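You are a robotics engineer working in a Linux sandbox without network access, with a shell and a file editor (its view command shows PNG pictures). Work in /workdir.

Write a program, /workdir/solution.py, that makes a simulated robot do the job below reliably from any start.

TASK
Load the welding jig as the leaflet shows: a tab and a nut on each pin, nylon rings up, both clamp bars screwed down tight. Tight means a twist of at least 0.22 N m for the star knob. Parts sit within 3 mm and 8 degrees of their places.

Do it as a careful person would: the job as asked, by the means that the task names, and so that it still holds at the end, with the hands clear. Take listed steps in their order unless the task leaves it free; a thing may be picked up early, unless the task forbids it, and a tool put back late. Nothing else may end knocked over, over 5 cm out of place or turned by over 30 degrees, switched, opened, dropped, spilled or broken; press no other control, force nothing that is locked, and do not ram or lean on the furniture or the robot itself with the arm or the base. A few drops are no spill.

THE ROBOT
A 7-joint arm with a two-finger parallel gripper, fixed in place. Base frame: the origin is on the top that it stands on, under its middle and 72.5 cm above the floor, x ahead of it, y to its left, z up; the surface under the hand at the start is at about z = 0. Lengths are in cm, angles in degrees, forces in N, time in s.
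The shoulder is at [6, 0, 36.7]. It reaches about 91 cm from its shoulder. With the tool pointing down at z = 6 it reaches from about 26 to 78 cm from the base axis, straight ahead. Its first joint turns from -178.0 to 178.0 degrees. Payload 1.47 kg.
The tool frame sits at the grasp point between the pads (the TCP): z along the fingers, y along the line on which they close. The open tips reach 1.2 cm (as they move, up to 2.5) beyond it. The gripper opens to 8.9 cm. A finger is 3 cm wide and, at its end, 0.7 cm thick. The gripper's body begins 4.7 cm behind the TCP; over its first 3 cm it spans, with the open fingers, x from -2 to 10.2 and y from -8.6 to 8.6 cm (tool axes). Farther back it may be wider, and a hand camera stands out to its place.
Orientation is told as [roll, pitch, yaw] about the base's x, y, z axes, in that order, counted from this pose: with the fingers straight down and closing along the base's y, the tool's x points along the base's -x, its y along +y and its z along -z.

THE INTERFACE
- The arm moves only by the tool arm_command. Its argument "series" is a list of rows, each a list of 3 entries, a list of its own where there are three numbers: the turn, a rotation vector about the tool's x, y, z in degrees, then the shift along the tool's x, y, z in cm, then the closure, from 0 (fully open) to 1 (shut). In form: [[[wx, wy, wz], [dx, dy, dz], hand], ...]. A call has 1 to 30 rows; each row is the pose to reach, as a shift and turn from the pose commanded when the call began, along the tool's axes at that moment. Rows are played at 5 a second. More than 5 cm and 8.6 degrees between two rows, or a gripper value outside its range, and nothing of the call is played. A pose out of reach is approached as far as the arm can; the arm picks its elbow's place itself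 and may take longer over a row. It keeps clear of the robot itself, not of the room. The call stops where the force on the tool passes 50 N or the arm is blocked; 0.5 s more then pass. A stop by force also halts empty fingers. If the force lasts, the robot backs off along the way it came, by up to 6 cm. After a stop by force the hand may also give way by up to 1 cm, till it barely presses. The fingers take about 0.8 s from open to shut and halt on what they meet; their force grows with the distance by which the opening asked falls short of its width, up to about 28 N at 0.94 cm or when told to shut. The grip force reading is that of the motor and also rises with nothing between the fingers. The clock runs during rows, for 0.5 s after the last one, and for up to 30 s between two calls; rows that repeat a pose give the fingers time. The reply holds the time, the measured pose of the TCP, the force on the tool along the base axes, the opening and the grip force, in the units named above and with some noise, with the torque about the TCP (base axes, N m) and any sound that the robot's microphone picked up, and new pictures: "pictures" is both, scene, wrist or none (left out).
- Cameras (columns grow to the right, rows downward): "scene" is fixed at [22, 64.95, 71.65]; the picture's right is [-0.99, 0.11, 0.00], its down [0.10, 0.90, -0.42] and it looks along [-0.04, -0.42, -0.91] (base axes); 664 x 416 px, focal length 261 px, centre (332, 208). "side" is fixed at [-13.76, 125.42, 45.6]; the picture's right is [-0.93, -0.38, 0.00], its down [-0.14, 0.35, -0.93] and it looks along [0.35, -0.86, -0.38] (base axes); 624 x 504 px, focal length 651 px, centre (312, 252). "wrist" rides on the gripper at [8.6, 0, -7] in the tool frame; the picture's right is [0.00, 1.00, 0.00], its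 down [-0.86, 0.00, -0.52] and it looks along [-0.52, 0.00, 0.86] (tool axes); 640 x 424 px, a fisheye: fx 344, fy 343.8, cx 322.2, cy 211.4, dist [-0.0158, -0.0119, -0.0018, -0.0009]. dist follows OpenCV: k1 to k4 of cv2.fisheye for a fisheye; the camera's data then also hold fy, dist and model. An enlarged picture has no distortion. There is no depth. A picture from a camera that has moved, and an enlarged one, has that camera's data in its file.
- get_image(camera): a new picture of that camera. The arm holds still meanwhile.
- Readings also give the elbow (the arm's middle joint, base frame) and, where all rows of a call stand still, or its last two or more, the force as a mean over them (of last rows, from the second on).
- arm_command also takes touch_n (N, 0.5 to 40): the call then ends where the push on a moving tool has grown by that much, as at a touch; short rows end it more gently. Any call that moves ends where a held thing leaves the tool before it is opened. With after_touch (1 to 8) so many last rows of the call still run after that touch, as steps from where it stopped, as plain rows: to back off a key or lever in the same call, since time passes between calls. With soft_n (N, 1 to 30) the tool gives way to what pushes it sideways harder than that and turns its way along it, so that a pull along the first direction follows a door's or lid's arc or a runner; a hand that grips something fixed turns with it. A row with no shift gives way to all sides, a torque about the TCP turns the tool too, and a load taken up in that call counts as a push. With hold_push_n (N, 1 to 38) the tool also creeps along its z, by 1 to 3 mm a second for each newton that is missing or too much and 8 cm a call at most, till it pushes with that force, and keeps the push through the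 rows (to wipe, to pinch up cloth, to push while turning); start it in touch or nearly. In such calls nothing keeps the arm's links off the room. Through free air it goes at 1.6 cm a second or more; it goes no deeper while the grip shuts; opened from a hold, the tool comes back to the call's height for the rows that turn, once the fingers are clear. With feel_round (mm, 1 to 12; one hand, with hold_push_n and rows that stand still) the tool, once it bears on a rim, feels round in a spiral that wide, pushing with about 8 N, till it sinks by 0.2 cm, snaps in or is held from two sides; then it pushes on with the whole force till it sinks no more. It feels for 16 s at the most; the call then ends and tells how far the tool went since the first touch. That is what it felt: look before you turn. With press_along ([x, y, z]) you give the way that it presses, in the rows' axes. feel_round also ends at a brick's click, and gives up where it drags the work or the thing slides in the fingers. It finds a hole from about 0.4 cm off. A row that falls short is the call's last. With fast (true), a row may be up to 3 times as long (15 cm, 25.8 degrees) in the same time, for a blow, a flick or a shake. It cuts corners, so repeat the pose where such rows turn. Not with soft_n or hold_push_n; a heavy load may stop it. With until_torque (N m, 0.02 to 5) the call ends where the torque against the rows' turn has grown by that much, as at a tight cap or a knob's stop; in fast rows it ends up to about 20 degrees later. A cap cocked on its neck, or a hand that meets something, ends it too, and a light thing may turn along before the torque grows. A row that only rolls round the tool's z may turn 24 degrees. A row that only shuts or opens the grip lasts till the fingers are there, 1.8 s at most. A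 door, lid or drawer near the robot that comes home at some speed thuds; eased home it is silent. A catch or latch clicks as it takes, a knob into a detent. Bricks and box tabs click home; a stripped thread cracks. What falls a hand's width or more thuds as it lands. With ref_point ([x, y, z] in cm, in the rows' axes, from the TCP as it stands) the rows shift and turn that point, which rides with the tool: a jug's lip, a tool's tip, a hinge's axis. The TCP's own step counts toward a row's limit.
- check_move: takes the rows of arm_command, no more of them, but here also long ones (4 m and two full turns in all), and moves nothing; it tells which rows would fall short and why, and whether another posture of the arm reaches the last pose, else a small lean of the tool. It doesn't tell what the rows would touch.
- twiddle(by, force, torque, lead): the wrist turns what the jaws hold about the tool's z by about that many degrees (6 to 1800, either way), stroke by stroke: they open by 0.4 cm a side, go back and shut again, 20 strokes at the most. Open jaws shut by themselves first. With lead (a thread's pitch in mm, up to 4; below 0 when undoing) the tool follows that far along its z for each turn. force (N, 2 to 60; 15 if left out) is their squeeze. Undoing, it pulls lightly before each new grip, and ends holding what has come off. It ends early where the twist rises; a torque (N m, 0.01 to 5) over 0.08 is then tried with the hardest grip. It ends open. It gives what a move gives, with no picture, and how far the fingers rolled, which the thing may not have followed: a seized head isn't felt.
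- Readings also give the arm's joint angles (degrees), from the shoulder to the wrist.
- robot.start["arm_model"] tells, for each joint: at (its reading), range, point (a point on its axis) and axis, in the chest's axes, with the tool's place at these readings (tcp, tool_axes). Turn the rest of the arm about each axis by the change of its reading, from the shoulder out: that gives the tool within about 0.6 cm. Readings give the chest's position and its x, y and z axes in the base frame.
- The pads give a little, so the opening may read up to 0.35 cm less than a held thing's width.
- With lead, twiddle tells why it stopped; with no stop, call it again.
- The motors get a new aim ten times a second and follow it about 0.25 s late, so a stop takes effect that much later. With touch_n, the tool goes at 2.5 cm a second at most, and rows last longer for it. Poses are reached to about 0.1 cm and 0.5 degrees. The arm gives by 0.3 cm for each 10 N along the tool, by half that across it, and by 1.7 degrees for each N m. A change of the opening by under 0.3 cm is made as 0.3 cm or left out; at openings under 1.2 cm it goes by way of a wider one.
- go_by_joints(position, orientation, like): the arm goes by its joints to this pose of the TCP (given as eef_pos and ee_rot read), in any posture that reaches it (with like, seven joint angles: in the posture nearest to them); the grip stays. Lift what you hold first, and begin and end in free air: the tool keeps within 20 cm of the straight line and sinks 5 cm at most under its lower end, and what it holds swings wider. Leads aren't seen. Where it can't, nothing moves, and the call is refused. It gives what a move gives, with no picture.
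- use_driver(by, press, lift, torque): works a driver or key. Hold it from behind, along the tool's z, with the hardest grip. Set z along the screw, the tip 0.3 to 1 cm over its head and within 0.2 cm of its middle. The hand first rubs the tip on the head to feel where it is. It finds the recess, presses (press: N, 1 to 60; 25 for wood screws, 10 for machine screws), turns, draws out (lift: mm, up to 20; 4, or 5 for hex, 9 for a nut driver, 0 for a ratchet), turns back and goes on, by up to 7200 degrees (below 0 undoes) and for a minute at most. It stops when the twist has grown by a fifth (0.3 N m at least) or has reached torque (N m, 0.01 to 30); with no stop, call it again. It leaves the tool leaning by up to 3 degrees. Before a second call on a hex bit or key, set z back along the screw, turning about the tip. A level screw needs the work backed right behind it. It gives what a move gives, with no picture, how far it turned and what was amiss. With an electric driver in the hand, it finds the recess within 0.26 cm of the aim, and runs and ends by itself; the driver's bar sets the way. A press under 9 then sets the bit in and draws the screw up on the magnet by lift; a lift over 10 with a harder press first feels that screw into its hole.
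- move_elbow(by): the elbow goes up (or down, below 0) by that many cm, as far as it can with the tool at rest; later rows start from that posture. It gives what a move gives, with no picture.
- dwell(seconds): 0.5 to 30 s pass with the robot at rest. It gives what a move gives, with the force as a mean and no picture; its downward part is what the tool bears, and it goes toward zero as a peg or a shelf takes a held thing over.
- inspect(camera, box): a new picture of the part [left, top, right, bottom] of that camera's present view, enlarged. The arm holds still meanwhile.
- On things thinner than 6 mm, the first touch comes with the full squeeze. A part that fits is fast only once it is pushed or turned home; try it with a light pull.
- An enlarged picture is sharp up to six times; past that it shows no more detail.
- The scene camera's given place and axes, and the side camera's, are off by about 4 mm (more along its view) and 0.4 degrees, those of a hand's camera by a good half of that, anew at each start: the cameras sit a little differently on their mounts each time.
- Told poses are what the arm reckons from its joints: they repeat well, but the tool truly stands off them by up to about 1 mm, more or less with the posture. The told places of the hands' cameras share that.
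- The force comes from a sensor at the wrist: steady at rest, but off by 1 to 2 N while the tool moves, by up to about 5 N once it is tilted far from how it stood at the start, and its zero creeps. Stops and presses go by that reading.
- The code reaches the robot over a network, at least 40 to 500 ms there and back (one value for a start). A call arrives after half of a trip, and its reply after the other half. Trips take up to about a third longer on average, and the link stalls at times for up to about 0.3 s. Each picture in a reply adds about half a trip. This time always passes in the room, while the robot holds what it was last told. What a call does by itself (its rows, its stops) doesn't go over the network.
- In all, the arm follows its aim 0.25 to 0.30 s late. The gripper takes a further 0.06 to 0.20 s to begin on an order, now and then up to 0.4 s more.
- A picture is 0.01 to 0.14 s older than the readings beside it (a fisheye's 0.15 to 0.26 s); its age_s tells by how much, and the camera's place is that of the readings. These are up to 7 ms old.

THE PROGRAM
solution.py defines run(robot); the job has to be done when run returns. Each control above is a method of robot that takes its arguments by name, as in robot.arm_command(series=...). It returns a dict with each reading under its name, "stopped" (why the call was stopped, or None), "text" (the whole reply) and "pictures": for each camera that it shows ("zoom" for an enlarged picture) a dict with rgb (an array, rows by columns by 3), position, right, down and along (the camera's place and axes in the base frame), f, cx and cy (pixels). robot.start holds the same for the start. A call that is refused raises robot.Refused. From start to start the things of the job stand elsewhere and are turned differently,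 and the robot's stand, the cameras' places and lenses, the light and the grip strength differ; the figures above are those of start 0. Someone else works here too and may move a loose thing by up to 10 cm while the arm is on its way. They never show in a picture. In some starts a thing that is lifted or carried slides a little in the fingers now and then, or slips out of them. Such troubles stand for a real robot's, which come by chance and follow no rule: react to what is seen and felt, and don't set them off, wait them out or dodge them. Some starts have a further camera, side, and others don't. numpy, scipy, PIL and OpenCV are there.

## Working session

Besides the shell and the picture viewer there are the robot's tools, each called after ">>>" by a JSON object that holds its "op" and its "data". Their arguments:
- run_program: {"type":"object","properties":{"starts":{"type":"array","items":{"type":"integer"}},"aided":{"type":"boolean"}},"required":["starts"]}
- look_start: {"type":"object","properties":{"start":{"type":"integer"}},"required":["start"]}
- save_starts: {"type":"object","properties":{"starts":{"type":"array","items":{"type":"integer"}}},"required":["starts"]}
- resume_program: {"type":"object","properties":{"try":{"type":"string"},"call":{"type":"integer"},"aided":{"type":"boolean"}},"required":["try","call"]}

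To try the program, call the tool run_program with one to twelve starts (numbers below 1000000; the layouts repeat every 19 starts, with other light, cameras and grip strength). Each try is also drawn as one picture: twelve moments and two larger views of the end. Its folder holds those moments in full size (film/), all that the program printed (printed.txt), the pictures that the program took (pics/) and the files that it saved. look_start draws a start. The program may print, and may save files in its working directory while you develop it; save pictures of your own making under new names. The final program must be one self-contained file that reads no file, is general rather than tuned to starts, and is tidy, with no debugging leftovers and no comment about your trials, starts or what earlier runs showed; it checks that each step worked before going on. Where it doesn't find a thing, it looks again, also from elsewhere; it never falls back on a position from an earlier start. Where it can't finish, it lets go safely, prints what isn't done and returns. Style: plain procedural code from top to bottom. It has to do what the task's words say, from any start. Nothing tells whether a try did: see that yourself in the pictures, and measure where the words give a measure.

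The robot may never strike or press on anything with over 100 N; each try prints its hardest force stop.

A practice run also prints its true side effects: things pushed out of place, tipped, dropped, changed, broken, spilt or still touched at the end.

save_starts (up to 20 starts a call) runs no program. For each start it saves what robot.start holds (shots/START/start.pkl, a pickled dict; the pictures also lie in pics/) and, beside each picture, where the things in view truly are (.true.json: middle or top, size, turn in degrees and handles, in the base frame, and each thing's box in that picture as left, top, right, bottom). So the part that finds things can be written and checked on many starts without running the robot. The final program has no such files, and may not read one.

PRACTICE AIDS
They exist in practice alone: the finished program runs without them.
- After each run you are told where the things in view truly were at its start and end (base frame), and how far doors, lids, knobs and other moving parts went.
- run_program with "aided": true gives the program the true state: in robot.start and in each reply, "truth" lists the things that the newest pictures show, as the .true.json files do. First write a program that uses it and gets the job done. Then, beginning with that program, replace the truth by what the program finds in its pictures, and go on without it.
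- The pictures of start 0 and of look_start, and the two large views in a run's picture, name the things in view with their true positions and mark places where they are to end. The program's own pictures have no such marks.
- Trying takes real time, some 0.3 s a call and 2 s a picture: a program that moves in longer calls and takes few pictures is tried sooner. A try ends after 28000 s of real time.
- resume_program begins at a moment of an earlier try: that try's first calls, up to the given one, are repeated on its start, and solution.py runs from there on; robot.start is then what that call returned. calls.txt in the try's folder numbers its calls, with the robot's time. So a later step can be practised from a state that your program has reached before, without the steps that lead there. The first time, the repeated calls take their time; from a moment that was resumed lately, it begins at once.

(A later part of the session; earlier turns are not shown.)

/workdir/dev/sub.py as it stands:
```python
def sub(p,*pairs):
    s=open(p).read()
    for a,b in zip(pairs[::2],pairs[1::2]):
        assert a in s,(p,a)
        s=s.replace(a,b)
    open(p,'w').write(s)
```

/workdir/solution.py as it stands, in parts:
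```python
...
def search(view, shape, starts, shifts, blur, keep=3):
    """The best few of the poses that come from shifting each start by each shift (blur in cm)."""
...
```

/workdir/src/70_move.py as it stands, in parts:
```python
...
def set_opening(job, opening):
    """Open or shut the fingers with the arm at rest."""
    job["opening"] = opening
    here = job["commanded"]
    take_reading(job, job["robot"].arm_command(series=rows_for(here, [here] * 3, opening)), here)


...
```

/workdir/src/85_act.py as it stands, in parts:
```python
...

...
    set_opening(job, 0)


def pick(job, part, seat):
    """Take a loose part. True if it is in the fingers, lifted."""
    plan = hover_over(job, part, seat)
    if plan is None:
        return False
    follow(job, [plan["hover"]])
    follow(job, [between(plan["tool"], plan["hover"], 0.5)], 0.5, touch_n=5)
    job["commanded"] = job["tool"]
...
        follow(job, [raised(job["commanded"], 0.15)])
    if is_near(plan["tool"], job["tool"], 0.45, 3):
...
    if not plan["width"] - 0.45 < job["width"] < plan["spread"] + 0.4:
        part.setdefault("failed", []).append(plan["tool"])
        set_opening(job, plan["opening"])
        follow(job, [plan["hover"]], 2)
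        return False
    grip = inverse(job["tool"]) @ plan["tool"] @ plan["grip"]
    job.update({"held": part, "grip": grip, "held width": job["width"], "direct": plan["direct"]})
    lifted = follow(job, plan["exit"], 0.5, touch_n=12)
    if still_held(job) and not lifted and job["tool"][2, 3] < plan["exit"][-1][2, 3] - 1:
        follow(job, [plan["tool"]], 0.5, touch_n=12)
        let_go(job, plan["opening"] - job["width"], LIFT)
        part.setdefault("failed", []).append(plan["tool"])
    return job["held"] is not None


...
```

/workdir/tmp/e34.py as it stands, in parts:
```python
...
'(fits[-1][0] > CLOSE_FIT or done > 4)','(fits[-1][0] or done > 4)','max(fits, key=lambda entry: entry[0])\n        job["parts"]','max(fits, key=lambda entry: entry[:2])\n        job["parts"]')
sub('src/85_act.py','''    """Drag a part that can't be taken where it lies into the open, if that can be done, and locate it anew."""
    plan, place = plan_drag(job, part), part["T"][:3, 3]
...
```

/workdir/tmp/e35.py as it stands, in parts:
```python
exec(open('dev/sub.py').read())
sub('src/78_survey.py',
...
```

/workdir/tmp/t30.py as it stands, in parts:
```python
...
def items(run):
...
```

```bash
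cd /workdir; cp tmp/src_029/70_move.py src/70_move.py; python3 - <<'E'
exec(open('dev/sub.py').read())
sub('src/85_act.py','''        set_opening(job, 0, np.arange(plan["spread"], max(plan["width"], 1.2) + 0.1, -0.35))
''','''        shut_on(job, plan)
''')
sub('src/85_act.py','''def pick(job, part, seat):
''','''def shut_on(job, grasp):
    """Shut the fingers on a part; in small steps while it still has to turn square between them."""
    for opening in np.arange(grasp["spread"], max(grasp["width"], 1.2) + 0.1, -0.35):
        set_opening(job, float(opening))
    set_opening(job, 0)


def pick(job, part, seat):
''')
E
diff -r tmp/src_029 src; dev/build.sh final
python3 - <<'E'
import ast,re,collections
s=open('/workdir/solution.py').read()
t=ast.parse(s)
names=[]
for n in t.body:
    if isinstance(n,ast.FunctionDef): names.append(n.name)
    elif isinstance(n,ast.Assign):
        for tg in n.targets:
            names+= [x.id for x in ast.walk(tg) if isinstance(x,ast.Name)]
cnt=collections.Counter(x.id for x in ast.walk(t) if isinstance(x,ast.Name) and isinstance(x.ctx,ast.Load))
print('unused',[n for n in names if not cnt[n]])
print('dups',[n for n,c in collections.Counter(names).items() if c>1])
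print('longest',max(len(l) for l in s.split('\n')))
print([l for l in s.split('\n') if re.search(r'open\(|truth|pickle|print\(|start [0-9]|trial',l)])
E
python3 -m pyflakes solution.py 2>&1 | head
```

```text
diff -r tmp/src_029/85_act.py src/85_act.py
48a49,55
> def shut_on(job, grasp):
>     """Shut the fingers on a part; in small steps while it still has to turn square between them."""
>     for opening in np.arange(grasp["spread"], max(grasp["width"], 1.2) + 0.1, -0.35):
>         set_opening(job, float(opening))
>     set_opening(job, 0)
> 
> 
57c64
<     if not job["reply"]["stopped"] and not follow(job, [plan["tool"]], 0.4, touch_n=5):
---
>     if not job["reply"]["stopped"] and not follow(job, [plan["tool"]], 0.2, touch_n=5):
60c67
<         set_opening(job, 0)
---
>         shut_on(job, plan)
1794 solution.py
unused ['run']
dups []
longest 140
['    print(f"Not done: {trouble}." if trouble else "The jig is loaded and both knobs are tight.")']
python3.13: No module named pyflakes
```

```bash
cd /workdir; cat src/20_geom.py src/30_shapes.py src/40_fit.py
```

```text
# ---------------------------------------------------------------- geometry

def pose(position=(0, 0, 0), turn=(0, 0, 0)):
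    """Pose from a position and a rotation vector."""
    T = np.eye(4)
    T[:3, :3] = Rotation.from_rotvec(np.array(turn, float), degrees=True).as_matrix()
    T[:3, 3] = position
    return T


def flat(x, y, z=0.0, yaw=0.0):
    return pose((x, y, z), (0, 0, yaw))


def inverse(T):
    return np.linalg.inv(T)


def apply(T, points):
    return np.asarray(points, float) @ T[:3, :3].T + T[:3, 3]


def turn_of(T):
    return Rotation.from_matrix(T[:3, :3]).as_rotvec(degrees=True)


def bearing(vector):
    return np.degrees(np.arctan2(vector[1], vector[0]))


def heading(angle):
    return np.array([np.cos(np.radians(angle)), np.sin(np.radians(angle)), 0.0])


def wrap(angle):
    return (angle + 180) % 360 - 180


def norm(vector):
    return np.linalg.norm(vector, axis=-1)


def unit(vector):
    return vector / (norm(vector)[..., None] + 1e-12)


def raised(T, height):
    return flat(0, 0, height) @ T


def lean_of(T):
    """Angle between the z axis of a pose and the vertical."""
    return np.degrees(np.arccos(np.clip(T[2, 2], -1, 1)))


def hand_pose(position, azimuth, tilt=0.0, roll=0.0):
    """Fingers down with the camera toward azimuth; a tilt swings the tips toward the camera's side, a roll across."""
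    return flat(*position, azimuth) @ pose(turn=(180 + roll, 0, 0)) @ pose(turn=(0, tilt, 0))


# ---------------------------------------------------------------- cameras

def make_view(picture):
    """A picture with its camera: pose T (x right, y down, z along) and lens."""
    T = np.eye(4)
    axes = np.column_stack([picture["right"], picture["down"], picture["along"]])
    T[:3, :3] = Rotation.from_matrix(axes).as_matrix()
    T[:3, 3] = picture["position"]
    return {"rgb": picture["rgb"], "T": T, "told": T, "blocks": [],
            "f": np.array([picture["f"], picture.get("fy", picture["f"])]),
            "centre": np.array([picture["cx"], picture["cy"]]) - 0.5,
            "dist": picture["dist"] if picture.get("model") == "fisheye" else None}


def project(view, points):
    local = (np.asarray(points, float) - view["T"][:3, 3]) @ view["T"][:3, :3]
    xy, z = local[..., :2], local[..., 2:]
    if view["dist"] is None:
        return view["centre"] + view["f"] * xy / np.maximum(z, 1e-3)
    radius = norm(xy)[..., None] + 1e-9
    angle = np.minimum(np.arctan2(radius, z), 1.35)
    angle = angle * (1 + sum(k * angle ** (2 * i + 2) for i, k in enumerate(view["dist"])))
    return view["centre"] + view["f"] * xy * angle / radius


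def in_picture(view, pixels, margin=3):
    height, width = view["rgb"].shape[:2]
    inside = ((pixels >= margin) & (pixels <= np.array([width, height]) - 1 - margin)).all(-1)
    if view["dist"] is not None:
        inside &= norm(pixels - view["centre"]) < FISHEYE_RIM
    return inside


def sample(image, pixels):
    """Values of an image at an array of pixel positions."""
    rows = np.asarray(pixels, np.float32).reshape(-1, 2)
    padded = np.resize(rows, (-(-len(rows) // 512), 512, 2))
    values = cv2.remap(image, padded, None, cv2.INTER_LINEAR, borderMode=cv2.BORDER_REPLICATE)
    return values.reshape(-1, *image.shape[2:])[:len(rows)].reshape(*pixels.shape[:-1], *image.shape[2:])


def pixels_per_cm(view, point):
    return view["f"][0] / norm(point - view["T"][:3, 3])


# ---------------------------------------------------------------- shapes
# A shape holds edge points with their tangents, upright round rods (x, y, radius,
# bottom, top), whose outline depends on the view, and convex solids that hide things.

def polygon(radius, corners, x=0.0, y=0.0):
    angles = np.radians(np.arange(corners) * 360 / corners)
    return np.column_stack([x + radius * np.cos(angles), y + radius * np.sin(angles)])


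def rectangle(x0, x1, y0, y1):
    return np.array([(x0, y0), (x1, y0), (x1, y1), (x0, y1)], float)


def hull_of(points):
    """The convex outline round points, seen from above."""
    return cv2.convexHull(np.array(points, np.float32)[:, :2].copy())[:, 0].astype(float)


def solid(outline, bottom, top):
    """Planes (normal, offset) of an upright convex prism."""
    along = unit(np.roll(outline, -1, 0) - outline)
    normals = np.column_stack([along[:, 1], -along[:, 0]])
    walls = np.column_stack([normals, np.zeros(len(outline)), (normals * outline).sum(1)])
    return np.vstack([walls, (0, 0, 1, top), (0, 0, -1, -bottom)])


def moved_solid(T, planes):
    normals = planes[:, :3] @ T[:3, :3].T
    return np.column_stack([normals, planes[:, 3] + normals @ T[:3, 3]])


def line(start, end, step):
    start, end = np.array(start, float), np.array(end, float)
    count = max(1, round(norm(end - start) / step))
    points = start + (np.arange(count)[:, None] + 0.5) / count * (end - start)
    return np.hstack([points, np.tile(unit(end - start), (count, 1))])


def loop(outline, z, step):
    return np.vstack([line((*a, z), (*b, z), step) for a, b in zip(outline, np.roll(outline, -1, 0))])


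def circle(radius, z, count, x=0.0, y=0.0):
    return loop(polygon(radius / np.cos(np.pi / count), count, x, y), z, np.inf)


def prism_edges(outline, bottom, top, step):
    uprights = [line((*corner, bottom), (*corner, top), step) for corner in outline]
    return np.vstack([loop(outline, bottom, step), loop(outline, top, step)] + uprights)


def make_shape(edges, solids, rods=()):
    return {"edges": np.vstack(edges), "solids": list(solids), "rods": list(rods)}


def jig_shape():
    plate = rectangle(-PLATE[0], PLATE[0], PLATE[1], PLATE[2])
    fence = rectangle(-FENCE[0], FENCE[0], FENCE[1], FENCE[2])
    edges = [loop(plate, PLATE_TOP, 0.5), line((-FENCE[0], FENCE[2], FENCE_TOP), (FENCE[0], FENCE[2], FENCE_TOP), 1.0)]
    solids = [solid(plate, 0, PLATE_TOP), solid(fence, PLATE_TOP, FENCE_TOP)]
    rods = []
    for x in (1 - PLATE[0], PLATE[0] - 1):
        edges += [circle(SCREW[0], SCREW[1], 12, x, y) for y in (PLATE[1] + 1, PLATE[2] - 1)]
    for x in PINS:
        pad = rectangle(x - PAD[0], x + PAD[0], -PAD[1], PAD[1])
        edges.append(prism_edges(pad, PLATE_TOP, PAD_TOP, 0.35))
        solids += [solid(pad, PLATE_TOP, PAD_TOP), solid(polygon(PIN_RADIUS, 8, x), PAD_TOP, PIN_TOP)]
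        rods.append((x, 0, PIN_RADIUS, PAD_TOP + 0.8, PIN_TOP - 0.5))
    for x in STUDS:
        solids.append(solid(polygon(STUD_RADIUS, 8, x, STUD_Y), PLATE_TOP, STUD_TOP))
        rods.append((x, STUD_Y, STUD_RADIUS, PLATE_TOP + 0.3, STUD_TOP - 0.3))
    return make_shape(edges, solids, rods)


def jig_outline():
    """All edges of the jig, closely spaced, also those that are too faint to fit."""
    boxes = [(rectangle(-PLATE[0], PLATE[0], PLATE[1], PLATE[2]), 0, PLATE_TOP),
             (rectangle(-FENCE[0], FENCE[0], FENCE[1], FENCE[2]), PLATE_TOP, FENCE_TOP)]
    boxes += [(rectangle(x - PAD[0], x + PAD[0], -PAD[1], PAD[1]), PLATE_TOP, PAD_TOP) for x in PINS]
    tips = [circle(PIN_RADIUS, PIN_TOP - 0.2, 16, x) for x in PINS] + [circle(STUD_RADIUS, STUD_TOP, 16, x, STUD_Y) for x in STUDS]
    return make_shape([JIG["edges"]] + tips + [prism_edges(*box, 0.1) for box in boxes], JIG["solids"], JIG["rods"])


def tab_shape():
    outline = rectangle(-2.9, 2.9, -2.0, 2.0)
    edges = [prism_edges(outline, -0.3, 0.3, 0.2), circle(0.6, 0.3, 24), circle(0.6, -0.3, 24)]
    return make_shape(edges, [solid(outline, -0.3, 0.3)])


def nut_shape():
    """Corners along x, the nylon ring on top."""
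    hexagon = polygon(0.95, 6)
    edges = [prism_edges(hexagon, -0.51, 0.085, 0.12), circle(0.745, 0.6, 36), circle(0.575, 0.6, 36),
             circle(0.445, 0.52, 16), circle(0.45, -0.6, 24)]
    solids = [solid(hexagon, -0.51, 0.085), solid(polygon(0.745, 18), 0, 0.52)]
    return make_shape(edges, solids, [(0, 0, 0.745, 0.35, 0.6)])


def bar_shape():
    outline = rectangle(-5.5, 5.5, -0.9, 0.9)
    edges = [prism_edges(outline, -0.7, 0.7, 0.2), circle(0.47, 0.7, 28), circle(0.47, -0.7, 28)]
    return make_shape(edges, [solid(outline, -0.7, 0.7)])


def knob_shape():
    """A star with six lobes on a round hub."""
    star = polygon(1, 72) * (1.66 + 0.14 * np.cos(np.radians(np.arange(72) * 30))[:, None])
    edges = [loop(star, 0.28, np.inf), loop(0.98 * star, 1.315, np.inf), circle(0.885, -1.335, 24)]
    solids = [solid(polygon(1.8, 6), 0.28, 1.315), solid(polygon(0.885, 12), -1.35, 0.3)]
    lobes = [(x, y, 0.47, 0.3, 1.25) for x, y in polygon(1.33, 6)]
    return make_shape(edges, solids, lobes + [(0, 0, 0.885, -1.35, 0.05)])


def leaflet_shape():
    """The sloping sheet with its printed frames; the origin is the middle of its foot."""
    lines = [(-21, 0, 21, 0), (-21, 30.4, 21, 30.4), (-21, 0, -21, 30.4), (21, 0, 21, 30.4),
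             (-20, 0.9, 20, 0.9), (-20, 14.1, 20, 14.1), (-20, 27.3, 20, 27.3), (-10.1, 1, -10.1, 27),
             (0, 14, 0, 27), (10.1, 14, 10.1, 27), (5.05, 1, 5.05, 14), (-20.2, 1, -20.2, 27), (20.2, 1, 20.2, 27)]
    up = np.array([0, np.cos(np.radians(LEAFLET_SLOPE)), np.sin(np.radians(LEAFLET_SLOPE))])
    edges = [line((x0, 0, 0) + h0 * up, (x1, 0, 0) + h1 * up, 1.0) for x0, h0, x1, h1 in lines]
    return make_shape(edges, [np.vstack([solid(rectangle(-21, 21, 0, 19.5), 0, 26.5), (0, -up[2], up[1], 0)])])


def board_shape():
    """The board with a riser under each tab; x runs along the tabs."""
    boxes = [(rectangle(-8.8, 8.8, -7.5, 7.5), 0, BOARD_TOP)]
    boxes += [(rectangle(x - 2.4, x + 2.4, y - 1.2, y + 1.2), BOARD_TOP, RISER_TOP) for x in (-4.6, 4.6) for y in (-4, 4)]
    return make_shape([prism_edges(*box, 0.1) for box in boxes], [solid(outline, -3, top) for outline, _, top in boxes])


def finger_reach(width):
    """How far the fingertips stand beyond the TCP at this opening."""
    return -3.0 + np.sqrt(5.5 ** 2 - (width / 2 - 0.9) ** 2)


def finger_solids(tool, width):
    """The fingers and their links, drawn generously, as things that hide the view."""
    tip, inner = finger_reach(width), width / 2 - 0.02
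    pieces = [(1.7, inner, inner + 0.9, tip - 5.5, tip + 0.2), (1.5, inner + 0.3, inner + 1.6, tip - 5.5, tip - 1.0),
              (1.8, inner + 0.1, inner + 3.0, tip - 7.0, tip - 3.4), (1.4, inner + 0.1, inner + 6.0, tip - 9.0, tip - 4.6)]
    return [moved_solid(tool, solid(rectangle(-half, half, *sorted((side * near, side * far))), back, front))
            for half, near, far, back, front in pieces for side in (-1, 1)]


def hidden(points, eye, solids, slack=0.04):
    """Which points lie behind one of the solids, seen from the eye."""
    rays = eye - points
    result = np.zeros(len(points), bool)
    for planes in solids:
        rate = rays @ planes[:, :3].T + 1e-12
        meet = (planes[:, 3] - slack - points @ planes[:, :3].T) / rate
        result |= np.where(rate < 0, meet, 0).max(1).clip(0) < np.where(rate > 0, meet, 1).min(1).clip(None, 1)
    return result


JIG = jig_shape()
JIG_OUTLINE = jig_outline()
LEAFLET = leaflet_shape()
BOARD = board_shape()
SHAPES = {"tab": tab_shape(), "nut": nut_shape(), "bar": bar_shape(), "knob": knob_shape()}
RESTS = {"tab": [pose((0, 0, 0.3))],
         "nut": [pose((0, 0, 0.6)), pose((0, 0, 0.6), (180, 0, 0)), pose((0, 0, 0.82), (90, 0, 0))],
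         "bar": [pose((0, 0, 0.7)), pose((0, 0, 0.9), (90, 0, 0))],
         "knob": [pose((0, 0, 1.35)), pose((0, 0, 1.35), (180, 0, 0)), pose((0, 0, 1.8), (90, 0, 0)),
                  pose((0, 0, 1.45), (60, 0, 0))]}


# ---------------------------------------------------------------- fitting shapes to pictures

def facing_edges(shape, T, eye):
    """The edge points (with tangents, in the shape's frame) that a shape at this pose turns to the eye."""
    eye = apply(inverse(T), eye)
    edges = [shape["edges"]]
    for x, y, radius, bottom, top in shape["rods"]:
        toward = eye[:2] - (x, y)
        spread = np.degrees(np.arccos(min(1.0, radius / (norm(toward) + 1e-9))))
        for side in (-spread, spread):
            foot = (x, y) + radius * heading(bearing(toward) + side)[:2]
            edges.append(line((*foot, bottom), (*foot, top), 0.2))
    edges = np.vstack(edges)
    return edges[~hidden(edges[:, :3], eye, shape["solids"])]


def seen_edges(view, shape, T):
    """The edge points that the view should show."""
    edges = facing_edges(shape, T, view["T"][:3, 3])
    points = apply(T, edges[:, :3])
    return edges[in_picture(view, project(view, points)) & ~hidden(points, view["T"][:3, 3], view["blocks"])]


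def outline_in(view, edges, T):
    """Pixel positions and pixel normals of edge points."""
    pixels = project(view, apply(T, edges[:, :3]))
    along = unit(project(view, apply(T, edges[:, :3] + 0.01 * edges[:, 3:])) - pixels)
    return pixels, np.column_stack([-along[:, 1], along[:, 0]])


def edge_field(view, blur=0.0):
    """Per pixel, how clear an edge is there (0 to 1), as a vector at twice the angle of its normal."""
    if "gradient" not in view:
        image = cv2.GaussianBlur(np.sqrt(view["rgb"].astype(np.float32) + 6), (0, 0), 1.2)
        gx, gy = cv2.Sobel(image, -1, 1, 0) / 8, cv2.Sobel(image, -1, 0, 1) / 8
        view["gradient"] = np.dstack([(gx * gx - gy * gy).sum(2), 2 * (gx * gy).sum(2)])
        power = (gx * gx + gy * gy).sum(2)
        grain = np.median(power[view.get("valid", ...)])
        view["field"] = view["gradient"] / (power + max(6 * grain, 0.003))[..., None]
    return cv2.GaussianBlur(view["field"], (0, 0), blur) if blur else view["field"]


def doubled(normals):
    return np.stack([normals[..., 0] ** 2 - normals[..., 1] ** 2, 2 * normals[..., 0] * normals[..., 1]], -1)


def match_edges(view, shape, T, reach):
    """For each visible edge point: the picture's edge within reach pixels across it, and how clear it is."""
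    edges = seen_edges(view, shape, T)
    if len(edges) < 8:
        return edges[:0], np.zeros((0, 2)), np.zeros((0, 2)), np.zeros(0)
    pixels, normals = outline_in(view, edges, T)
    steps = np.arange(-np.ceil(reach) - 1, np.ceil(reach) + 2)
    across = pixels[:, None] + steps[:, None] * normals[:, None]
    clear = (sample(edge_field(view), across) * doubled(normals)[:, None]).sum(2)
    power = np.sqrt((sample(view["gradient"], across) * doubled(normals)[:, None]).sum(2).clip(0))
    peak = (power[:, 1:-1] >= power[:, :-2]) & (power[:, 1:-1] > power[:, 2:])
    worth = peak * clear[:, 1:-1] * power[:, 1:-1] ** 0.3 * np.exp(-(steps[1:-1] / reach) ** 2)
    row, best = np.arange(len(edges)), worth.argmax(1) + 1
    before, at, after = power[row, best - 1], power[row, best], power[row, best + 1]
    offset = steps[best] + np.clip(0.5 * (before - after) / (before - 2 * at + after - 1e-9), -0.5, 0.5)
    return edges, pixels + offset[:, None] * normals, normals, clear[row, best].clip(0) * (worth.max(1) > 0)


def solve(misses, weights, values, spread, scale):
    """Robust least squares of misses(values), with values held near zero by their spread."""
    free = np.flatnonzero(spread)
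    base = misses(values)
    slope = np.column_stack([(misses(values + 1e-3 * np.eye(len(values))[i]) - base) / 1e-3 for i in free])
    stiffness = 1 / np.asarray(spread, float)[free] ** 2
    step = np.zeros(len(free))
    for _ in range(5):
        trust = weights / (1 + ((base + slope @ step) / scale) ** 2) ** 2 / 4
        step = np.linalg.solve(slope.T @ (trust[:, None] * slope) + np.diag(stiffness),
                               -slope.T @ (trust * base) - stiffness * values[free])
    values = values.copy()
    values[free] += step
    return values


def nudged(T, values, axes):
    """The pose shifted along and turned about the given axes, at its own origin."""
    result = pose(turn=axes @ values[3:]) @ T
    result[:3, 3] = T[:3, 3] + axes @ values[:3]
    return result


def edge_misses(matches, T):
    """By how many pixels each matched edge point of a shape at this pose misses its edge in the picture."""
    return np.concatenate([((project(view, apply(T, edges[:, :3])) - found) * normals).sum(1)
                           for view, edges, found, normals, _ in matches])


def fit(views, shape, start, spread, reach, axes=np.eye(3)):
    """Refine a pose that is right to about reach cm. Returns it with the share of edges that agree."""
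    scale = np.mean([pixels_per_cm(view, start[:3, 3]) for view in views])
    values = np.zeros(6)
    for share in (1, 0.7, 0.5, 0.35, 0.25, 0.15, 0.1):
        pixels = max(3.0, share * reach * scale)
        matches = [(view, *match_edges(view, shape, nudged(start, values, axes), pixels)) for view in views]
        clear = np.concatenate([match[4] for match in matches])
        if not len(clear):
            return start, 0.0
        values = solve(lambda v: edge_misses(matches, nudged(start, v, axes)), clear, values, spread, 0.7 * pixels)
    T = nudged(start, values, axes)
    close = np.exp(-(edge_misses(matches, T) / max(1.5, 0.05 * scale)) ** 2)
    return T, float((clear * close).sum() / max(len(clear), 40 * len(views)))


def search(view, shape, starts, shifts, blur, keep=3):
    """The best few of the poses that come from shifting each start by each shift (blur in cm)."""
    field = edge_field(view, max(1.0, blur * pixels_per_cm(view, starts[0][:3, 3])))
    ranked = []
    for T in starts:
        edges = seen_edges(view, shape, T)
        if len(edges) < 8:
            continue
        edges = edges[::-(-len(edges) // 150)]
        normals = outline_in(view, edges, T)[1]
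        pixels = project(view, apply(T, edges[:, :3]) + shifts[:, None])
        score = ((sample(field, pixels) * doubled(normals)).sum(2) * in_picture(view, pixels)).mean(1)
        ranked.append((score.max(), pose(shifts[score.argmax()]) @ T))
    return [T for _, T in sorted(ranked, key=lambda entry: -entry[0])[:keep]]


def grid(first, second, extent, step):
    """Shifts on a square grid spanned by two directions."""
    ticks = np.arange(-round(extent / step), round(extent / step) + 1) * step
    return (ticks[:, None, None] * np.asarray(first) + ticks[:, None] * np.asarray(second)).reshape(-1, 3)
```

```bash
cd /workdir; cp solution.py tmp/final_031.py; tail -5 solution.py
```

```text
        trouble = load_jig(job)
    except robot.Refused as refusal:
        trouble = f"the jig isn't fully loaded, as the robot refused a move ({refusal})"
    stand_clear(job)
    print(f"Not done: {trouble}." if trouble else "The jig is loaded and both knobs are tight.")
```

>>> {"op": "run_program", "data": {"starts": [57,58,59,60,61,62,63,64,65,66], "aided": false}}

```text
start 57: the program ran to its end; ended at 27074 s after 8170 calls; force stops 0; side effects: none; picture: runs/031_start57/film.png
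truly, at the start (base frame, cm): strap tab middle [12.2, 75.1, 2.3], turned 17.0 degrees; nylon insert nut middle [22.5, -3.3, 0.6], turned -80.0 degrees; strap tab middle [21.1, 77.5, 2.3], turned 12.0 degrees; nylon insert nut middle [31.1, 9.6, 0.6], turned 166.0 degrees; strap tab middle [14.3, 67.4, 2.3], turned 14.0 degrees; nylon insert nut middle [34.2, 49.8, 0.6], turned 24.0 degrees; strap tab middle [23.2, 69.8, 2.3], turned 18.0 degrees; nylon insert nut middle [11.3, 29.7, 0.6], turned -108.0 degrees; clamp bar middle [11.3, 47.1, 0.7], turned -163.0 degrees; clamp bar middle [19.8, 18.7, 0.7], turned 160.0 degrees; star knob middle [31.4, 18.2, 1.4], turned 40.0 degrees; star knob middle [34.5, 30.6, 1.4], turned -124.0 degrees; parts board middle [17.7, 72.5, 1.0], turned -75.0 degrees
truly, at the end (base frame, cm): strap tab middle [24.6, 39.5, 3.1], turned 0.0 degrees; nylon insert nut middle [22.5, -3.3, 0.6], turned -80.0 degrees; strap tab middle [22.5, 80.0, 2.3], turned 1.0 degrees; nylon insert nut middle [31.1, 9.6, 0.6], turned 166.0 degrees; strap tab middle [24.5, 48.5, 3.1], turned 0.0 degrees; nylon insert nut middle [34.2, 49.8, 0.6], turned 24.0 degrees; strap tab middle [24.6, 56.4, 3.1], turned 0.0 degrees; nylon insert nut middle [11.3, 29.7, 0.6], turned -108.0 degrees; clamp bar middle [11.3, 47.1, 0.7], turned -163.0 degrees; clamp bar middle [19.8, 18.7, 0.7], turned 160.0 degrees; star knob middle [31.4, 18.2, 1.4], turned 40.0 degrees; star knob middle [34.5, 30.6, 1.4], turned -124.0 degrees; parts board middle [18.2, 75.9, 1.0], turned -86.0 degrees
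Not done: the tab at 12.5 cm along the jig isn't in place.

start 58: the program ran to its end; ended at 944 s after 436 calls; force stops 0; side effects: none; picture: runs/031_start58/film.png
truly, at the start (base frame, cm): strap tab middle [71.5, 41.2, 2.3], turned -63.0 degrees; nylon insert nut middle [52.9, 5.2, 0.6], turned -45.0 degrees; strap tab middle [75.4, 32.9, 2.3], turned -68.0 degrees; nylon insert nut middle [47.9, -4.4, 0.6], turned 10.0 degrees; strap tab middle [64.3, 37.7, 2.3], turned -66.0 degrees; nylon insert nut middle [50.7, 29.3, 0.6], turned 46.0 degrees; strap tab middle [68.2, 29.4, 2.3], turned -62.0 degrees; nylon insert nut middle [21.0, -24.0, 0.6], turned 40.0 degrees; clamp bar middle [60.9, 5.0, 0.7], turned -116.0 degrees; clamp bar middle [31.5, -4.8, 0.7], turned 16.0 degrees; star knob middle [19.8, -13.0, 1.4], turned 29.0 degrees; star knob middle [38.5, -19.5, 1.4], turned 173.0 degrees; parts board middle [69.8, 35.3, 1.0], turned -155.0 degrees
truly, at the end (base frame, cm): strap tab middle [39.6, 4.9, 3.1], turned -45.0 degrees; nylon insert nut middle [51.7, 17.0, 4.0], turned -15.0 degrees; strap tab middle [45.2, 10.7, 3.1], turned -45.0 degrees; nylon insert nut middle [45.2, 10.6, 4.0], turned 45.0 degrees; strap tab middle [51.6, 17.0, 3.1], turned -45.0 degrees; nylon insert nut middle [57.3, 22.7, 4.0], turned 45.0 degrees; strap tab middle [57.3, 22.6, 3.1], turned -45.0 degrees; nylon insert nut middle [39.6, 5.0, 4.0], turned 105.0 degrees; clamp bar middle [55.9, 18.3, 4.1], turned 45.0 degrees; clamp bar middle [43.8, 6.3, 4.1], turned 45.0 degrees; star knob middle [43.9, 6.3, 6.1], turned -3.0 degrees; star knob middle [55.9, 18.4, 6.1], turned -173.0 degrees; leaflet middle [69.4, -9.1, 13.3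], turned -136.0 degrees; parts board middle [69.8, 35.3, 1.0], turned -155.0 degrees
The jig is loaded and both knobs are tight.

start 59: the program ran to its end; ended at 995 s after 405 calls; force stops 0; side effects: none; picture: runs/031_start59/film.png
truly, at the start (base frame, cm): strap tab middle [62.8, 30.8, 2.3], turned -53.0 degrees; nylon insert nut middle [36.7, -13.8, 0.6], turned -37.0 degrees; strap tab middle [68.0, 23.2, 2.3], turned -58.0 degrees; nylon insert nut middle [32.3, 11.5, 0.6], turned -91.0 degrees; strap tab middle [56.2, 26.2, 2.3], turned -56.0 degrees; nylon insert nut middle [21.9, 7.5, 0.6], turned -112.0 degrees; strap tab middle [61.4, 18.7, 2.3], turned -52.0 degrees; nylon insert nut middle [23.5, -31.1, 0.6], turned -162.0 degrees; clamp bar middle [27.5, -16.7, 0.7], turned -128.0 degrees; clamp bar middle [31.7, -29.0, 0.7], turned -28.0 degrees; star knob middle [15.1, -23.6, 1.4], turned -158.0 degrees; star knob middle [18.7, -0.9, 1.4], turned 49.0 degrees; leaflet middle [59.0, -15.2, 13.3], turned -129.0 degrees; carton of torch cups middle [35.7, -47.0, 4.5], turned -139.0 degrees
truly, at the end (base frame, cm): strap tab middle [32.5, -2.1, 3.1], turned -45.0 degrees; nylon insert nut middle [38.2, 3.5, 4.0], turned -15.0 degrees; strap tab middle [38.2, 3.6, 3.1], turned -45.0 degrees; nylon insert nut middle [50.2, 15.6, 4.0], turned -75.0 degrees; strap tab middle [44.6, 9.9, 3.1], turned -45.0 degrees; nylon insert nut middle [44.6, 9.9, 4.0], turned -134.0 degrees; strap tab middle [50.2, 15.5, 3.1], turned -45.0 degrees; nylon insert nut middle [32.6, -2.1, 4.0], turned -135.0 degrees; clamp bar middle [48.9, 11.3, 4.1], turned 45.0 degrees; clamp bar middle [36.9, -0.7, 4.1], turned 45.0 degrees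; star knob middle [36.8, -0.7, 6.1], turned 127.0 degrees; star knob middle [48.8, 11.3, 6.1], turned 36.0 degrees; leaflet middle [59.0, -15.2, 13.3], turned -129.0 degrees; parts board middle [62.1, 24.7, 1.0], turned -145.0 degrees
The jig is loaded and both knobs are tight.

start 60: the program ran to its end; ended at 1416 s after 605 calls; force stops 0; side effects: none; picture: runs/031_start60/film.png
truly, at the start (base frame, cm): strap tab middle [65.7, 43.7, 2.3], turned -75.0 degrees; nylon insert nut middle [49.3, 10.5, 0.6], turned 47.0 degrees; strap tab middle [67.8, 34.7, 2.3], turned -80.0 degrees; nylon insert nut middle [39.2, 24.7, 0.6], turned 1.0 degrees; strap tab middle [57.9, 41.8, 2.3], turned -78.0 degrees; nylon insert nut middle [22.4, 4.5, 0.6], turned -21.0 degrees; strap tab middle [60.0, 32.9, 2.3], turned -74.0 degrees; nylon insert nut middle [37.8, -10.2, 0.6], turned -134.0 degrees; clamp bar middle [17.6, -5.4, 0.7], turned -107.0 degrees; clamp bar middle [28.5, -8.7, 0.7], turned -132.0 degrees; star knob middle [24.5, -24.3, 1.4], turned 111.0 degrees; star knob middle [31.6, -15.0, 1.4], turned 75.0 degrees; parts board middle [62.8, 38.3, 1.0], turned -167.0 degrees
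truly, at the end (base frame, cm): strap tab middle [32.5, 5.0, 3.1], turned 140.0 degrees; nylon insert nut middle [44.6, 17.0, 4.0], turned 46.0 degrees; strap tab middle [38.2, 10.7, 3.1], turned -45.0 degrees; nylon insert nut middle [50.2, 22.7, 4.0], turned -15.0 degrees; strap tab middle [44.5, 17.0, 3.1], turned -45.0 degrees; nylon insert nut middle [32.5, 5.0, 4.0], turned -15.0 degrees; strap tab middle [50.2, 22.7, 3.1], turned -45.0 degrees; nylon insert nut middle [38.1, 10.6, 4.0], turned -75.0 degrees; clamp bar middle [36.7, 6.3, 4.1], turned -135.0 degrees; clamp bar middle [48.8, 18.4, 4.1], turned -135.0 degrees; star knob middle [36.8, 6.3, 6.1], turned 138.0 degrees; star knob middle [48.8, 18.4, 6.1], turned 20.0 degrees; leaflet middle [63.7, -4.9, 13.3], turned -135.0 degrees
The jig is loaded and both knobs are tight.

start 61: the program ran to its end; ended at 867 s after 391 calls; force stops 0; side effects: none; picture: runs/031_start61/film.png
truly, at the start (base frame, cm): strap tab middle [71.5, -24.8, 2.3], turned -102.0 degrees; nylon insert nut middle [14.4, -36.4, 0.6], turned 51.0 degrees; strap tab middle [69.4, -33.8, 2.3], turned -107.0 degrees; nylon insert nut middle [3.4, -15.6, 0.6], turned 129.0 degrees; strap tab middle [63.7, -22.9, 2.3], turned -105.0 degrees; nylon insert nut middle [22.5, -16.9, 0.6], turned -117.0 degrees; strap tab middle [61.6, -31.9, 2.3], turned -101.0 degrees; nylon insert nut middle [27.7, -14.0, 0.6], turned 45.0 degrees; clamp bar middle [7.1, -31.4, 0.7], turned -11.0 degrees; clamp bar middle [0.8, -38.2, 0.7], turned -17.0 degrees; star knob middle [-1.9, -23.3, 1.4], turned -164.0 degrees; star knob middle [-13.4, -33.1, 1.4], turned -112.0 degrees; leaflet middle [31.9, -52.4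, 13.3], turned -171.0 degrees; carton of torch cups middle [-8.0, -58.5, 4.5], turned 176.0 degrees
truly, at the end (base frame, cm): strap tab middle [21.5, -24.5, 3.1], turned -90.0 degrees; nylon insert nut middle [29.5, -24.5, 4.0], turned 60.0 degrees; strap tab middle [29.5, -24.5, 3.1], turned -90.0 degrees; nylon insert nut middle [21.5, -24.5, 4.0], turned 180.0 degrees; strap tab middle [38.5, -24.5, 3.1], turned -90.0 degrees; nylon insert nut middle [38.5, -24.5, 4.0], turned -120.0 degrees; strap tab middle [46.5, -24.5, 3.1], turned -90.0 degrees; nylon insert nut middle [46.5, -24.5, 4.0], turned 60.0 degrees; clamp bar middle [42.5, -26.6, 4.1], turned 0.0 degrees; clamp bar middle [25.5, -26.6, 4.1], turned 0.0 degrees; star knob middle [42.5, -26.6, 6.1], turned -168.0 degrees; star knob middle [25.5, -26.6, 6.1], turned -73.0 degrees; leaflet middle [31.9, -52.4, 13.3], turned -171.0 degrees
The jig is loaded and both knobs are tight.

start 62: the program ran to its end; ended at 1104 s after 454 calls; force stops 0; side effects: none; picture: runs/031_start62/film.png
truly, at the start (base frame, cm): strap tab middle [20.5, -4.8, 2.3], turned 24.0 degrees; nylon insert nut middle [13.0, -25.8, 0.6], turned -93.0 degrees; strap tab middle [29.0, -1.3, 2.3], turned 19.0 degrees; nylon insert nut middle [14.0, -68.0, 0.6], turned 144.0 degrees; strap tab middle [23.5, -12.2, 2.3], turned 21.0 degrees; nylon insert nut middle [36.0, -40.0, 0.6], turned 0.0 degrees; strap tab middle [32.0, -8.7, 2.3], turned 25.0 degrees; nylon insert nut middle [32.7, -59.1, 0.6], turned 48.0 degrees; clamp bar middle [9.8, -40.5, 0.7], turned 14.0 degrees; clamp bar middle [35.5, -74.2, 0.7], turned 0.0 degrees; star knob middle [33.1, -52.8, 1.4], turned 18.0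 degrees; star knob middle [27.1, -63.6, 1.4], turned -15.0 degrees; leaflet middle [53.3, -33.3, 13.3], turned -77.0 degrees; parts board middle [26.3, -6.8, 1.0], turned -68.0 degrees
truly, at the end (base frame, cm): strap tab middle [24.5, -40.5, 3.1], turned 0.0 degrees; nylon insert nut middle [24.5, -23.5, 4.0], turned -91.0 degrees; strap tab middle [24.5, -48.5, 3.1], turned 0.0 degrees; nylon insert nut middle [24.5, -48.6, 4.0], turned 149.0 degrees; strap tab middle [24.5, -23.5, 3.1], turned -1.0 degrees; nylon insert nut middle [24.5, -31.5, 4.0], turned -30.0 degrees; strap tab middle [24.5, -31.5, 3.1], turned -1.0 degrees; nylon insert nut middle [24.5, -40.6, 4.0], turned 29.0 degrees; clamp bar middle [26.6, -27.5, 4.1], turned 90.0 degrees; clamp bar middle [26.6, -44.5, 4.1], turned 90.0 degrees; star knob middle [26.6, -27.5, 6.1], turned -25.0 degrees; star knob middle [26.6, -44.5, 6.1], turned -55.0 degrees; leaflet middle [53.3, -33.3, 13.3], turned -77.0 degrees; parts board middle [26.3, -6.8, 1.0], turned -68.0 degrees
The jig is loaded and both knobs are tight.

start 63: the program ran to its end; ended at 946 s after 419 calls; force stops 0; side effects: none; picture: runs/031_start63/film.png
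truly, at the start (base frame, cm): strap tab middle [68.9, 30.2, 2.3], turned -31.0 degrees; nylon insert nut middle [47.9, 1.2, 0.6], turned -23.0 degrees; strap tab middle [76.6, 25.2, 2.3], turned -36.0 degrees; nylon insert nut middle [35.4, 15.0, 0.6], turned -170.0 degrees; strap tab middle [64.5, 23.6, 2.3], turned -34.0 degrees; nylon insert nut middle [51.5, -2.7, 0.6], turned 66.0 degrees; strap tab middle [72.2, 18.5, 2.3], turned -30.0 degrees; nylon insert nut middle [23.8, -10.0, 0.6], turned 115.0 degrees; clamp bar middle [18.6, -21.4, 0.7], turned 43.0 degrees; clamp bar middle [33.8, -18.6, 0.7], turned -152.0 degrees; star knob middle [27.0, -28.1, 1.4], turned -43.0 degrees; star knob middle [39.0, -7.1, 1.4], turned 37.0 degrees; leaflet middle [61.2, -14.0, 13.3], turned -141.0 degrees
truly, at the end (base frame, cm): strap tab middle [38.2, 3.6, 3.1], turned -45.0 degrees; nylon insert nut middle [50.2, 15.6, 4.0], turned -15.0 degrees; strap tab middle [32.5, -2.1, 3.1], turned -45.0 degrees; nylon insert nut middle [44.6, 9.9, 4.0], turned 165.0 degrees; strap tab middle [50.2, 15.6, 3.1], turned -45.0 degrees; nylon insert nut middle [38.2, 3.5, 4.0], turned 45.0 degrees; strap tab middle [44.5, 10.0, 3.1], turned -45.0 degrees; nylon insert nut middle [32.6, -2.1, 4.0], turned 165.0 degrees; clamp bar middle [36.9, -0.7, 4.1], turned -135.0 degrees; clamp bar middle [48.9, 11.3, 4.1], turned -135.0 degrees; star knob middle [36.8, -0.7, 6.1], turned -23.0 degrees; star knob middle [48.8, 11.3, 6.1], turned 35.0 degrees; leaflet middle [61.2, -14.0, 13.3], turned -141.0 degrees
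The jig is loaded and both knobs are tight.

start 64: the program ran to its end; ended at 853 s after 388 calls; force stops 0; side effects: none; picture: runs/031_start64/film.png
truly, at the start (base frame, cm): strap tab middle [54.8, 24.0, 2.3], turned -47.0 degrees; nylon insert nut middle [21.0, -26.5, 0.6], turned -84.0 degrees; strap tab middle [60.8, 17.1, 2.3], turned -52.0 degrees; nylon insert nut middle [30.9, -33.1, 0.6], turned 178.0 degrees; strap tab middle [48.7, 18.8, 2.3], turned -50.0 degrees; nylon insert nut middle [27.7, 5.4, 0.6], turned 121.0 degrees; strap tab middle [54.7, 11.9, 2.3], turned -46.0 degrees; nylon insert nut middle [20.0, -16.2, 0.6], turned 34.0 degrees; clamp bar middle [45.0, -11.0, 0.7], turned -126.0 degrees; clamp bar middle [13.4, -26.7, 0.7], turned 141.0 degrees; star knob middle [8.3, -39.0, 1.4], turned -115.0 degrees; star knob middle [31.2, -18.7, 1.4], turned 157.0 degrees; parts board middle [54.7, 17.9, 1.0], turned -139.0 degrees; leaflet middle [57.9, -18.8, 13.3], turned -140.0 degrees
truly, at the end (base frame, cm): strap tab middle [25.4, -9.2, 3.1], turned -45.0 degrees; nylon insert nut middle [31.1, -3.6, 4.0], turned -75.0 degrees; strap tab middle [31.2, -3.6, 3.1], turned -45.0 degrees; nylon insert nut middle [25.4, -9.2, 4.0], turned -135.0 degrees; strap tab middle [43.2, 8.5, 3.1], turned -45.0 degrees; nylon insert nut middle [43.1, 8.4, 4.0], turned 105.0 degrees; strap tab middle [37.5, 2.8, 3.1], turned -45.0 degrees; nylon insert nut middle [37.5, 2.9, 4.0], turned 105.0 degrees; clamp bar middle [41.7, 4.2, 4.1], turned -135.0 degrees; clamp bar middle [29.7, -7.8, 4.1], turned -135.0 degrees; star knob middle [29.7, -7.8, 6.1], turned -149.0 degrees; star knob middle [41.8, 4.2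, 6.1], turned 108.0 degrees; leaflet middle [57.9, -18.8, 13.3], turned -140.0 degrees; parts board middle [54.7, 17.9, 1.0], turned -139.0 degrees
The jig is loaded and both knobs are tight.

start 65: the program ran to its end; ended at 1006 s after 456 calls; force stops 0; side effects: none; picture: runs/031_start65/film.png
truly, at the start (base frame, cm): strap tab middle [18.8, 17.8, 2.3], turned 33.0 degrees; nylon insert nut middle [41.5, -21.4, 0.6], turned -166.0 degrees; strap tab middle [26.7, 22.4, 2.3], turned 28.0 degrees; nylon insert nut middle [13.9, -59.0, 0.6], turned -98.0 degrees; strap tab middle [22.9, 10.9, 2.3], turned 30.0 degrees; nylon insert nut middle [13.7, -23.7, 0.6], turned -106.0 degrees; strap tab middle [30.8, 15.5, 2.3], turned 34.0 degrees; nylon insert nut middle [16.8, -18.8, 0.6], turned 48.0 degrees; clamp bar middle [28.0, -49.6, 0.7], turned -173.0 degrees; clamp bar middle [31.3, -42.6, 0.7], turned 3.0 degrees; star knob middle [15.3, -53.7, 1.4], turned -113.0 degrees; star knob middle [10.3, -37.2, 1.4], turned -146.0 degrees; leaflet middle [55.9, -16.4, 13.3], turned -87.0 degrees
truly, at the end (base frame, cm): strap tab middle [24.5, -20.5, 3.1], turned 0.0 degrees; nylon insert nut middle [24.5, -20.5, 4.0], turned -150.0 degrees; strap tab middle [24.5, -28.5, 3.1], turned 0.0 degrees; nylon insert nut middle [24.5, -28.5, 4.0], turned -89.0 degrees; strap tab middle [24.5, -3.5, 3.1], turned -1.0 degrees; nylon insert nut middle [24.5, -11.6, 4.0], turned -90.0 degrees; strap tab middle [24.5, -11.6, 3.1], turned 0.0 degrees; nylon insert nut middle [24.5, -3.5, 4.0], turned 30.0 degrees; clamp bar middle [26.5, -24.6, 4.1], turned 90.0 degrees; clamp bar middle [26.6, -7.6, 4.1], turned 90.0 degrees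; star knob middle [26.5, -24.5, 6.1], turned -120.0 degrees; star knob middle [26.5, -7.5, 6.1], turned 142.0 degrees; leaflet middle [55.9, -16.4, 13.3], turned -87.0 degrees
The jig is loaded and both knobs are tight.

start 66: the program ran to its end; ended at 843 s after 374 calls; force stops 0; side effects: none; picture: runs/031_start66/film.png
truly, at the start (base frame, cm): strap tab middle [25.3, 68.5, 2.3], turned 0.0 degrees; nylon insert nut middle [32.3, 14.5, 0.6], turned -2.0 degrees; strap tab middle [34.5, 68.2, 2.3], turned -5.0 degrees; nylon insert nut middle [39.5, 22.3, 0.6], turned 46.0 degrees; strap tab middle [24.9, 60.5, 2.3], turned -3.0 degrees; nylon insert nut middle [11.4, 37.4, 0.6], turned -36.0 degrees; strap tab middle [34.1, 60.2, 2.3], turned 1.0 degrees; nylon insert nut middle [34.3, 27.2, 0.6], turned -41.0 degrees; clamp bar middle [21.8, 0.1, 0.7], turned -110.0 degrees; clamp bar middle [34.1, 4.6, 0.7], turned 103.0 degrees; star knob middle [45.1, 0.3, 1.4], turned -37.0 degrees; star knob middle [39.2, 35.1, 1.4], turned 132.0 degrees; leaflet middle [55.3, 33.4, 13.3], turned -84.0 degrees; carton of torch cups middle [58.5, -8.0, 4.5], turned -94.0 degrees
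truly, at the end (base frame, cm): strap tab middle [24.5, 29.5, 3.1], turned 0.0 degrees; nylon insert nut middle [24.5, 21.5, 4.0], turned 30.0 degrees; strap tab middle [24.5, 21.5, 3.1], turned 0.0 degrees; nylon insert nut middle [24.5, 29.5, 4.0], turned 90.0 degrees; strap tab middle [24.5, 46.5, 3.1], turned 0.0 degrees; nylon insert nut middle [24.6, 46.5, 4.0], turned -31.0 degrees; strap tab middle [24.5, 38.5, 3.1], turned 0.0 degrees; nylon insert nut middle [24.6, 38.5, 4.0], turned -30.0 degrees; clamp bar middle [26.5, 25.5, 4.1], turned 90.0 degrees; clamp bar middle [26.5, 42.5, 4.1], turned 90.0 degrees; star knob middle [26.6, 25.5, 6.1], turned -138.0 degrees; star knob middle [26.6, 42.5, 6.1], turned 121.0 degrees; leaflet middle [55.3, 33.4, 13.3], turned -84.0 degrees; parts board middle [29.7, 64.4, 1.0], turned -92.0 degrees
The jig is loaded and both knobs are tight.
```

```bash
cd /workdir; ls runs/031_start57 | head; ls runs/031_start57/pics | wc -l; ls runs/031_start57/film; awk 'NR<=260' runs/031_start57/calls.txt | awk '{printf "%s:%s:%s ", $1,$2,substr($4,1,5)}' | fold -w 220
```

```text
calls.txt
film
film.png
pics
printed.txt
solution.py
4222
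00_0s.png
01_318s.png
02_1120s.png
03_2712s.png
04_4596s.png
05_6994s.png
06_9542s.png
07_13004s.png
08_16005s.png
09_19659s.png
10_22930s.png
11_27074s.png
1:0.2:check 2:4.8:arm_c 3:4.9:inspe 4:6.0:check 5:8.0:arm_c 6:8.1:get_i 7:10.0:check 8:15.0:arm_c 9:15.1:inspe 10:15.4:check 11:19.2:arm_c 12:19.3:inspe 13:19.6:check 14:23.8:arm_c 15:23.9:inspe 16:24.2:check 17:28.0:arm
_c 18:28.1:inspe 19:28.3:check 20:33.6:arm_c 21:33.7:get_i 22:34.6:inspe 23:35.0:inspe 24:35.4:inspe 25:37.3:inspe 26:37.8:inspe 27:38.5:inspe 28:39.0:inspe 29:39.6:inspe 30:40.0:inspe 31:40.5:check 32:43.9:arm_c 33:44.0
:get_i 34:45.0:inspe 35:46.0:inspe 36:46.5:inspe 37:47.1:check 38:52.1:arm_c 39:52.2:get_i 40:52.5:check 41:55.9:arm_c 42:58.0:go_by 43:59.4:go_by 44:60.9:go_by 45:62.3:go_by 46:62.5:check 47:68.4:arm_c 48:68.5:inspe 49:
69.9:arm_c 50:71.5:arm_c 51:74.5:arm_c 52:76.7:arm_c 53:79.2:arm_c 54:79.3:check 55:82.5:arm_c 56:82.6:inspe 57:83.1:inspe 58:84.3:arm_c 59:85.3:arm_c 60:86.3:arm_c 61:92.1:arm_c 62:93.5:arm_c 63:95.5:arm_c 64:95.6:inspe
 65:95.9:inspe 66:96.2:check 67:99.1:arm_c 68:99.2:inspe 69:100.5:arm_c 70:102.0:arm_c 71:104.8:arm_c 72:106.5:arm_c 73:109.0:arm_c 74:109.1:check 75:113.5:arm_c 76:113.6:inspe 77:114.5:check 78:118.8:arm_c 79:120.4:arm_
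c 80:123.7:arm_c 81:125.3:arm_c 82:127.9:arm_c 83:128.0:check 84:129.1:arm_c 85:129.1:inspe 86:130.6:arm_c 87:132.2:arm_c 88:134.8:arm_c 89:136.4:arm_c 90:139.1:arm_c 91:139.3:check 92:143.6:arm_c 93:143.6:inspe 94:144.2
:inspe 95:145.4:arm_c 96:146.4:arm_c 97:147.4:arm_c 98:153.2:arm_c 99:154.8:arm_c 100:156.6:arm_c 101:156.7:inspe 102:157.0:inspe 103:160.7:check 104:165.7:arm_c 105:165.8:inspe 106:169.7:arm_c 107:171.3:arm_c 108:174.0:
arm_c 109:175.6:arm_c 110:178.2:arm_c 111:178.6:check 112:181.8:arm_c 113:183.7:arm_c 114:186.2:arm_c 115:187.6:arm_c 116:190.4:arm_c 117:190.7:check 118:194.9:arm_c 119:195.0:inspe 120:196.4:arm_c 121:197.8:arm_c 122:20
0.7:arm_c 123:201.7:arm_c 124:202.9:arm_c 125:204.1:arm_c 126:206.3:check 127:212.7:arm_c 128:215.9:arm_c 129:216.0:inspe 130:218.4:arm_c 131:222.8:arm_c 132:224.5:go_by 133:224.6:check 134:229.0:arm_c 135:229.1:inspe 13
6:229.4:check 137:232.0:arm_c 138:232.1:inspe 139:232.5:check 140:238.1:arm_c 141:238.2:inspe 142:250.8:check 143:256.3:arm_c 144:256.4:inspe 145:256.9:check 146:263.7:arm_c 147:264.5:arm_c 148:264.6:inspe 149:265.1:chec
k 150:270.9:arm_c 151:274.6:arm_c 152:274.6:inspe 153:283.8:check 154:292.0:arm_c 155:292.1:inspe 156:292.4:check 157:295.0:arm_c 158:295.1:inspe 159:295.4:check 160:300.9:arm_c 161:301.0:inspe 162:310.2:check 163:314.8:
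arm_c 164:314.9:inspe 165:315.2:check 166:317.8:arm_c 167:317.9:inspe 168:318.2:check 169:322.8:arm_c 170:322.9:inspe 171:333.0:check 172:337.4:arm_c 173:337.5:inspe 174:337.8:check 175:341.8:arm_c 176:341.8:inspe 177:34
2.1:check 178:342.3:check 179:342.4:check 180:342.5:check 181:342.6:check 182:342.8:check 183:342.9:check 184:343.0:check 185:343.1:check 186:343.2:check 187:343.3:check 188:343.4:check 189:343.6:check 190:343.6:check 19
1:343.8:check 192:348.6:arm_c 193:350.0:go_by 194:351.3:go_by 195:352.9:go_by 196:354.3:go_by 197:355.6:go_by 198:357.1:go_by 199:358.6:go_by 200:360.4:go_by 201:362.8:go_by 202:365.6:go_by 203:368.3:go_by 204:369.8:go_b
y 205:369.9:check 206:373.9:arm_c 207:374.0:inspe 208:398.9:check 209:405.5:arm_c 210:406.3:arm_c 211:406.4:inspe 212:406.7:check 213:409.1:arm_c 214:409.2:inspe 215:409.6:check 216:415.8:arm_c 217:415.9:inspe 218:440.9:
check 219:445.7:arm_c 220:447.9:arm_c 221:448.0:check 222:451.1:arm_c 223:451.2:inspe 224:451.5:check 225:457.6:arm_c 226:457.6:inspe 227:458.0:check 228:467.5:arm_c 229:467.6:inspe 230:479.7:check 231:485.1:arm_c 232:48
5.2:inspe 233:485.5:check 234:499.1:arm_c 235:501.0:go_by 236:502.2:go_by 237:503.4:go_by 238:504.8:go_by 239:506.1:go_by 240:507.5:go_by 241:509.0:go_by 242:510.6:go_by 243:512.2:go_by 244:514.1:go_by 245:516.0:go_by 24
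6:517.5:go_by 247:517.6:check 248:527.9:arm_c 249:528.0:inspe 250:528.3:check 251:533.6:arm_c 252:536.4:arm_c 253:536.5:inspe 254:558.9:check 255:566.6:arm_c 256:566.7:inspe 257:567.0:check 258:570.9:arm_c 259:571.0:insp
e 260:571.3:check 
```

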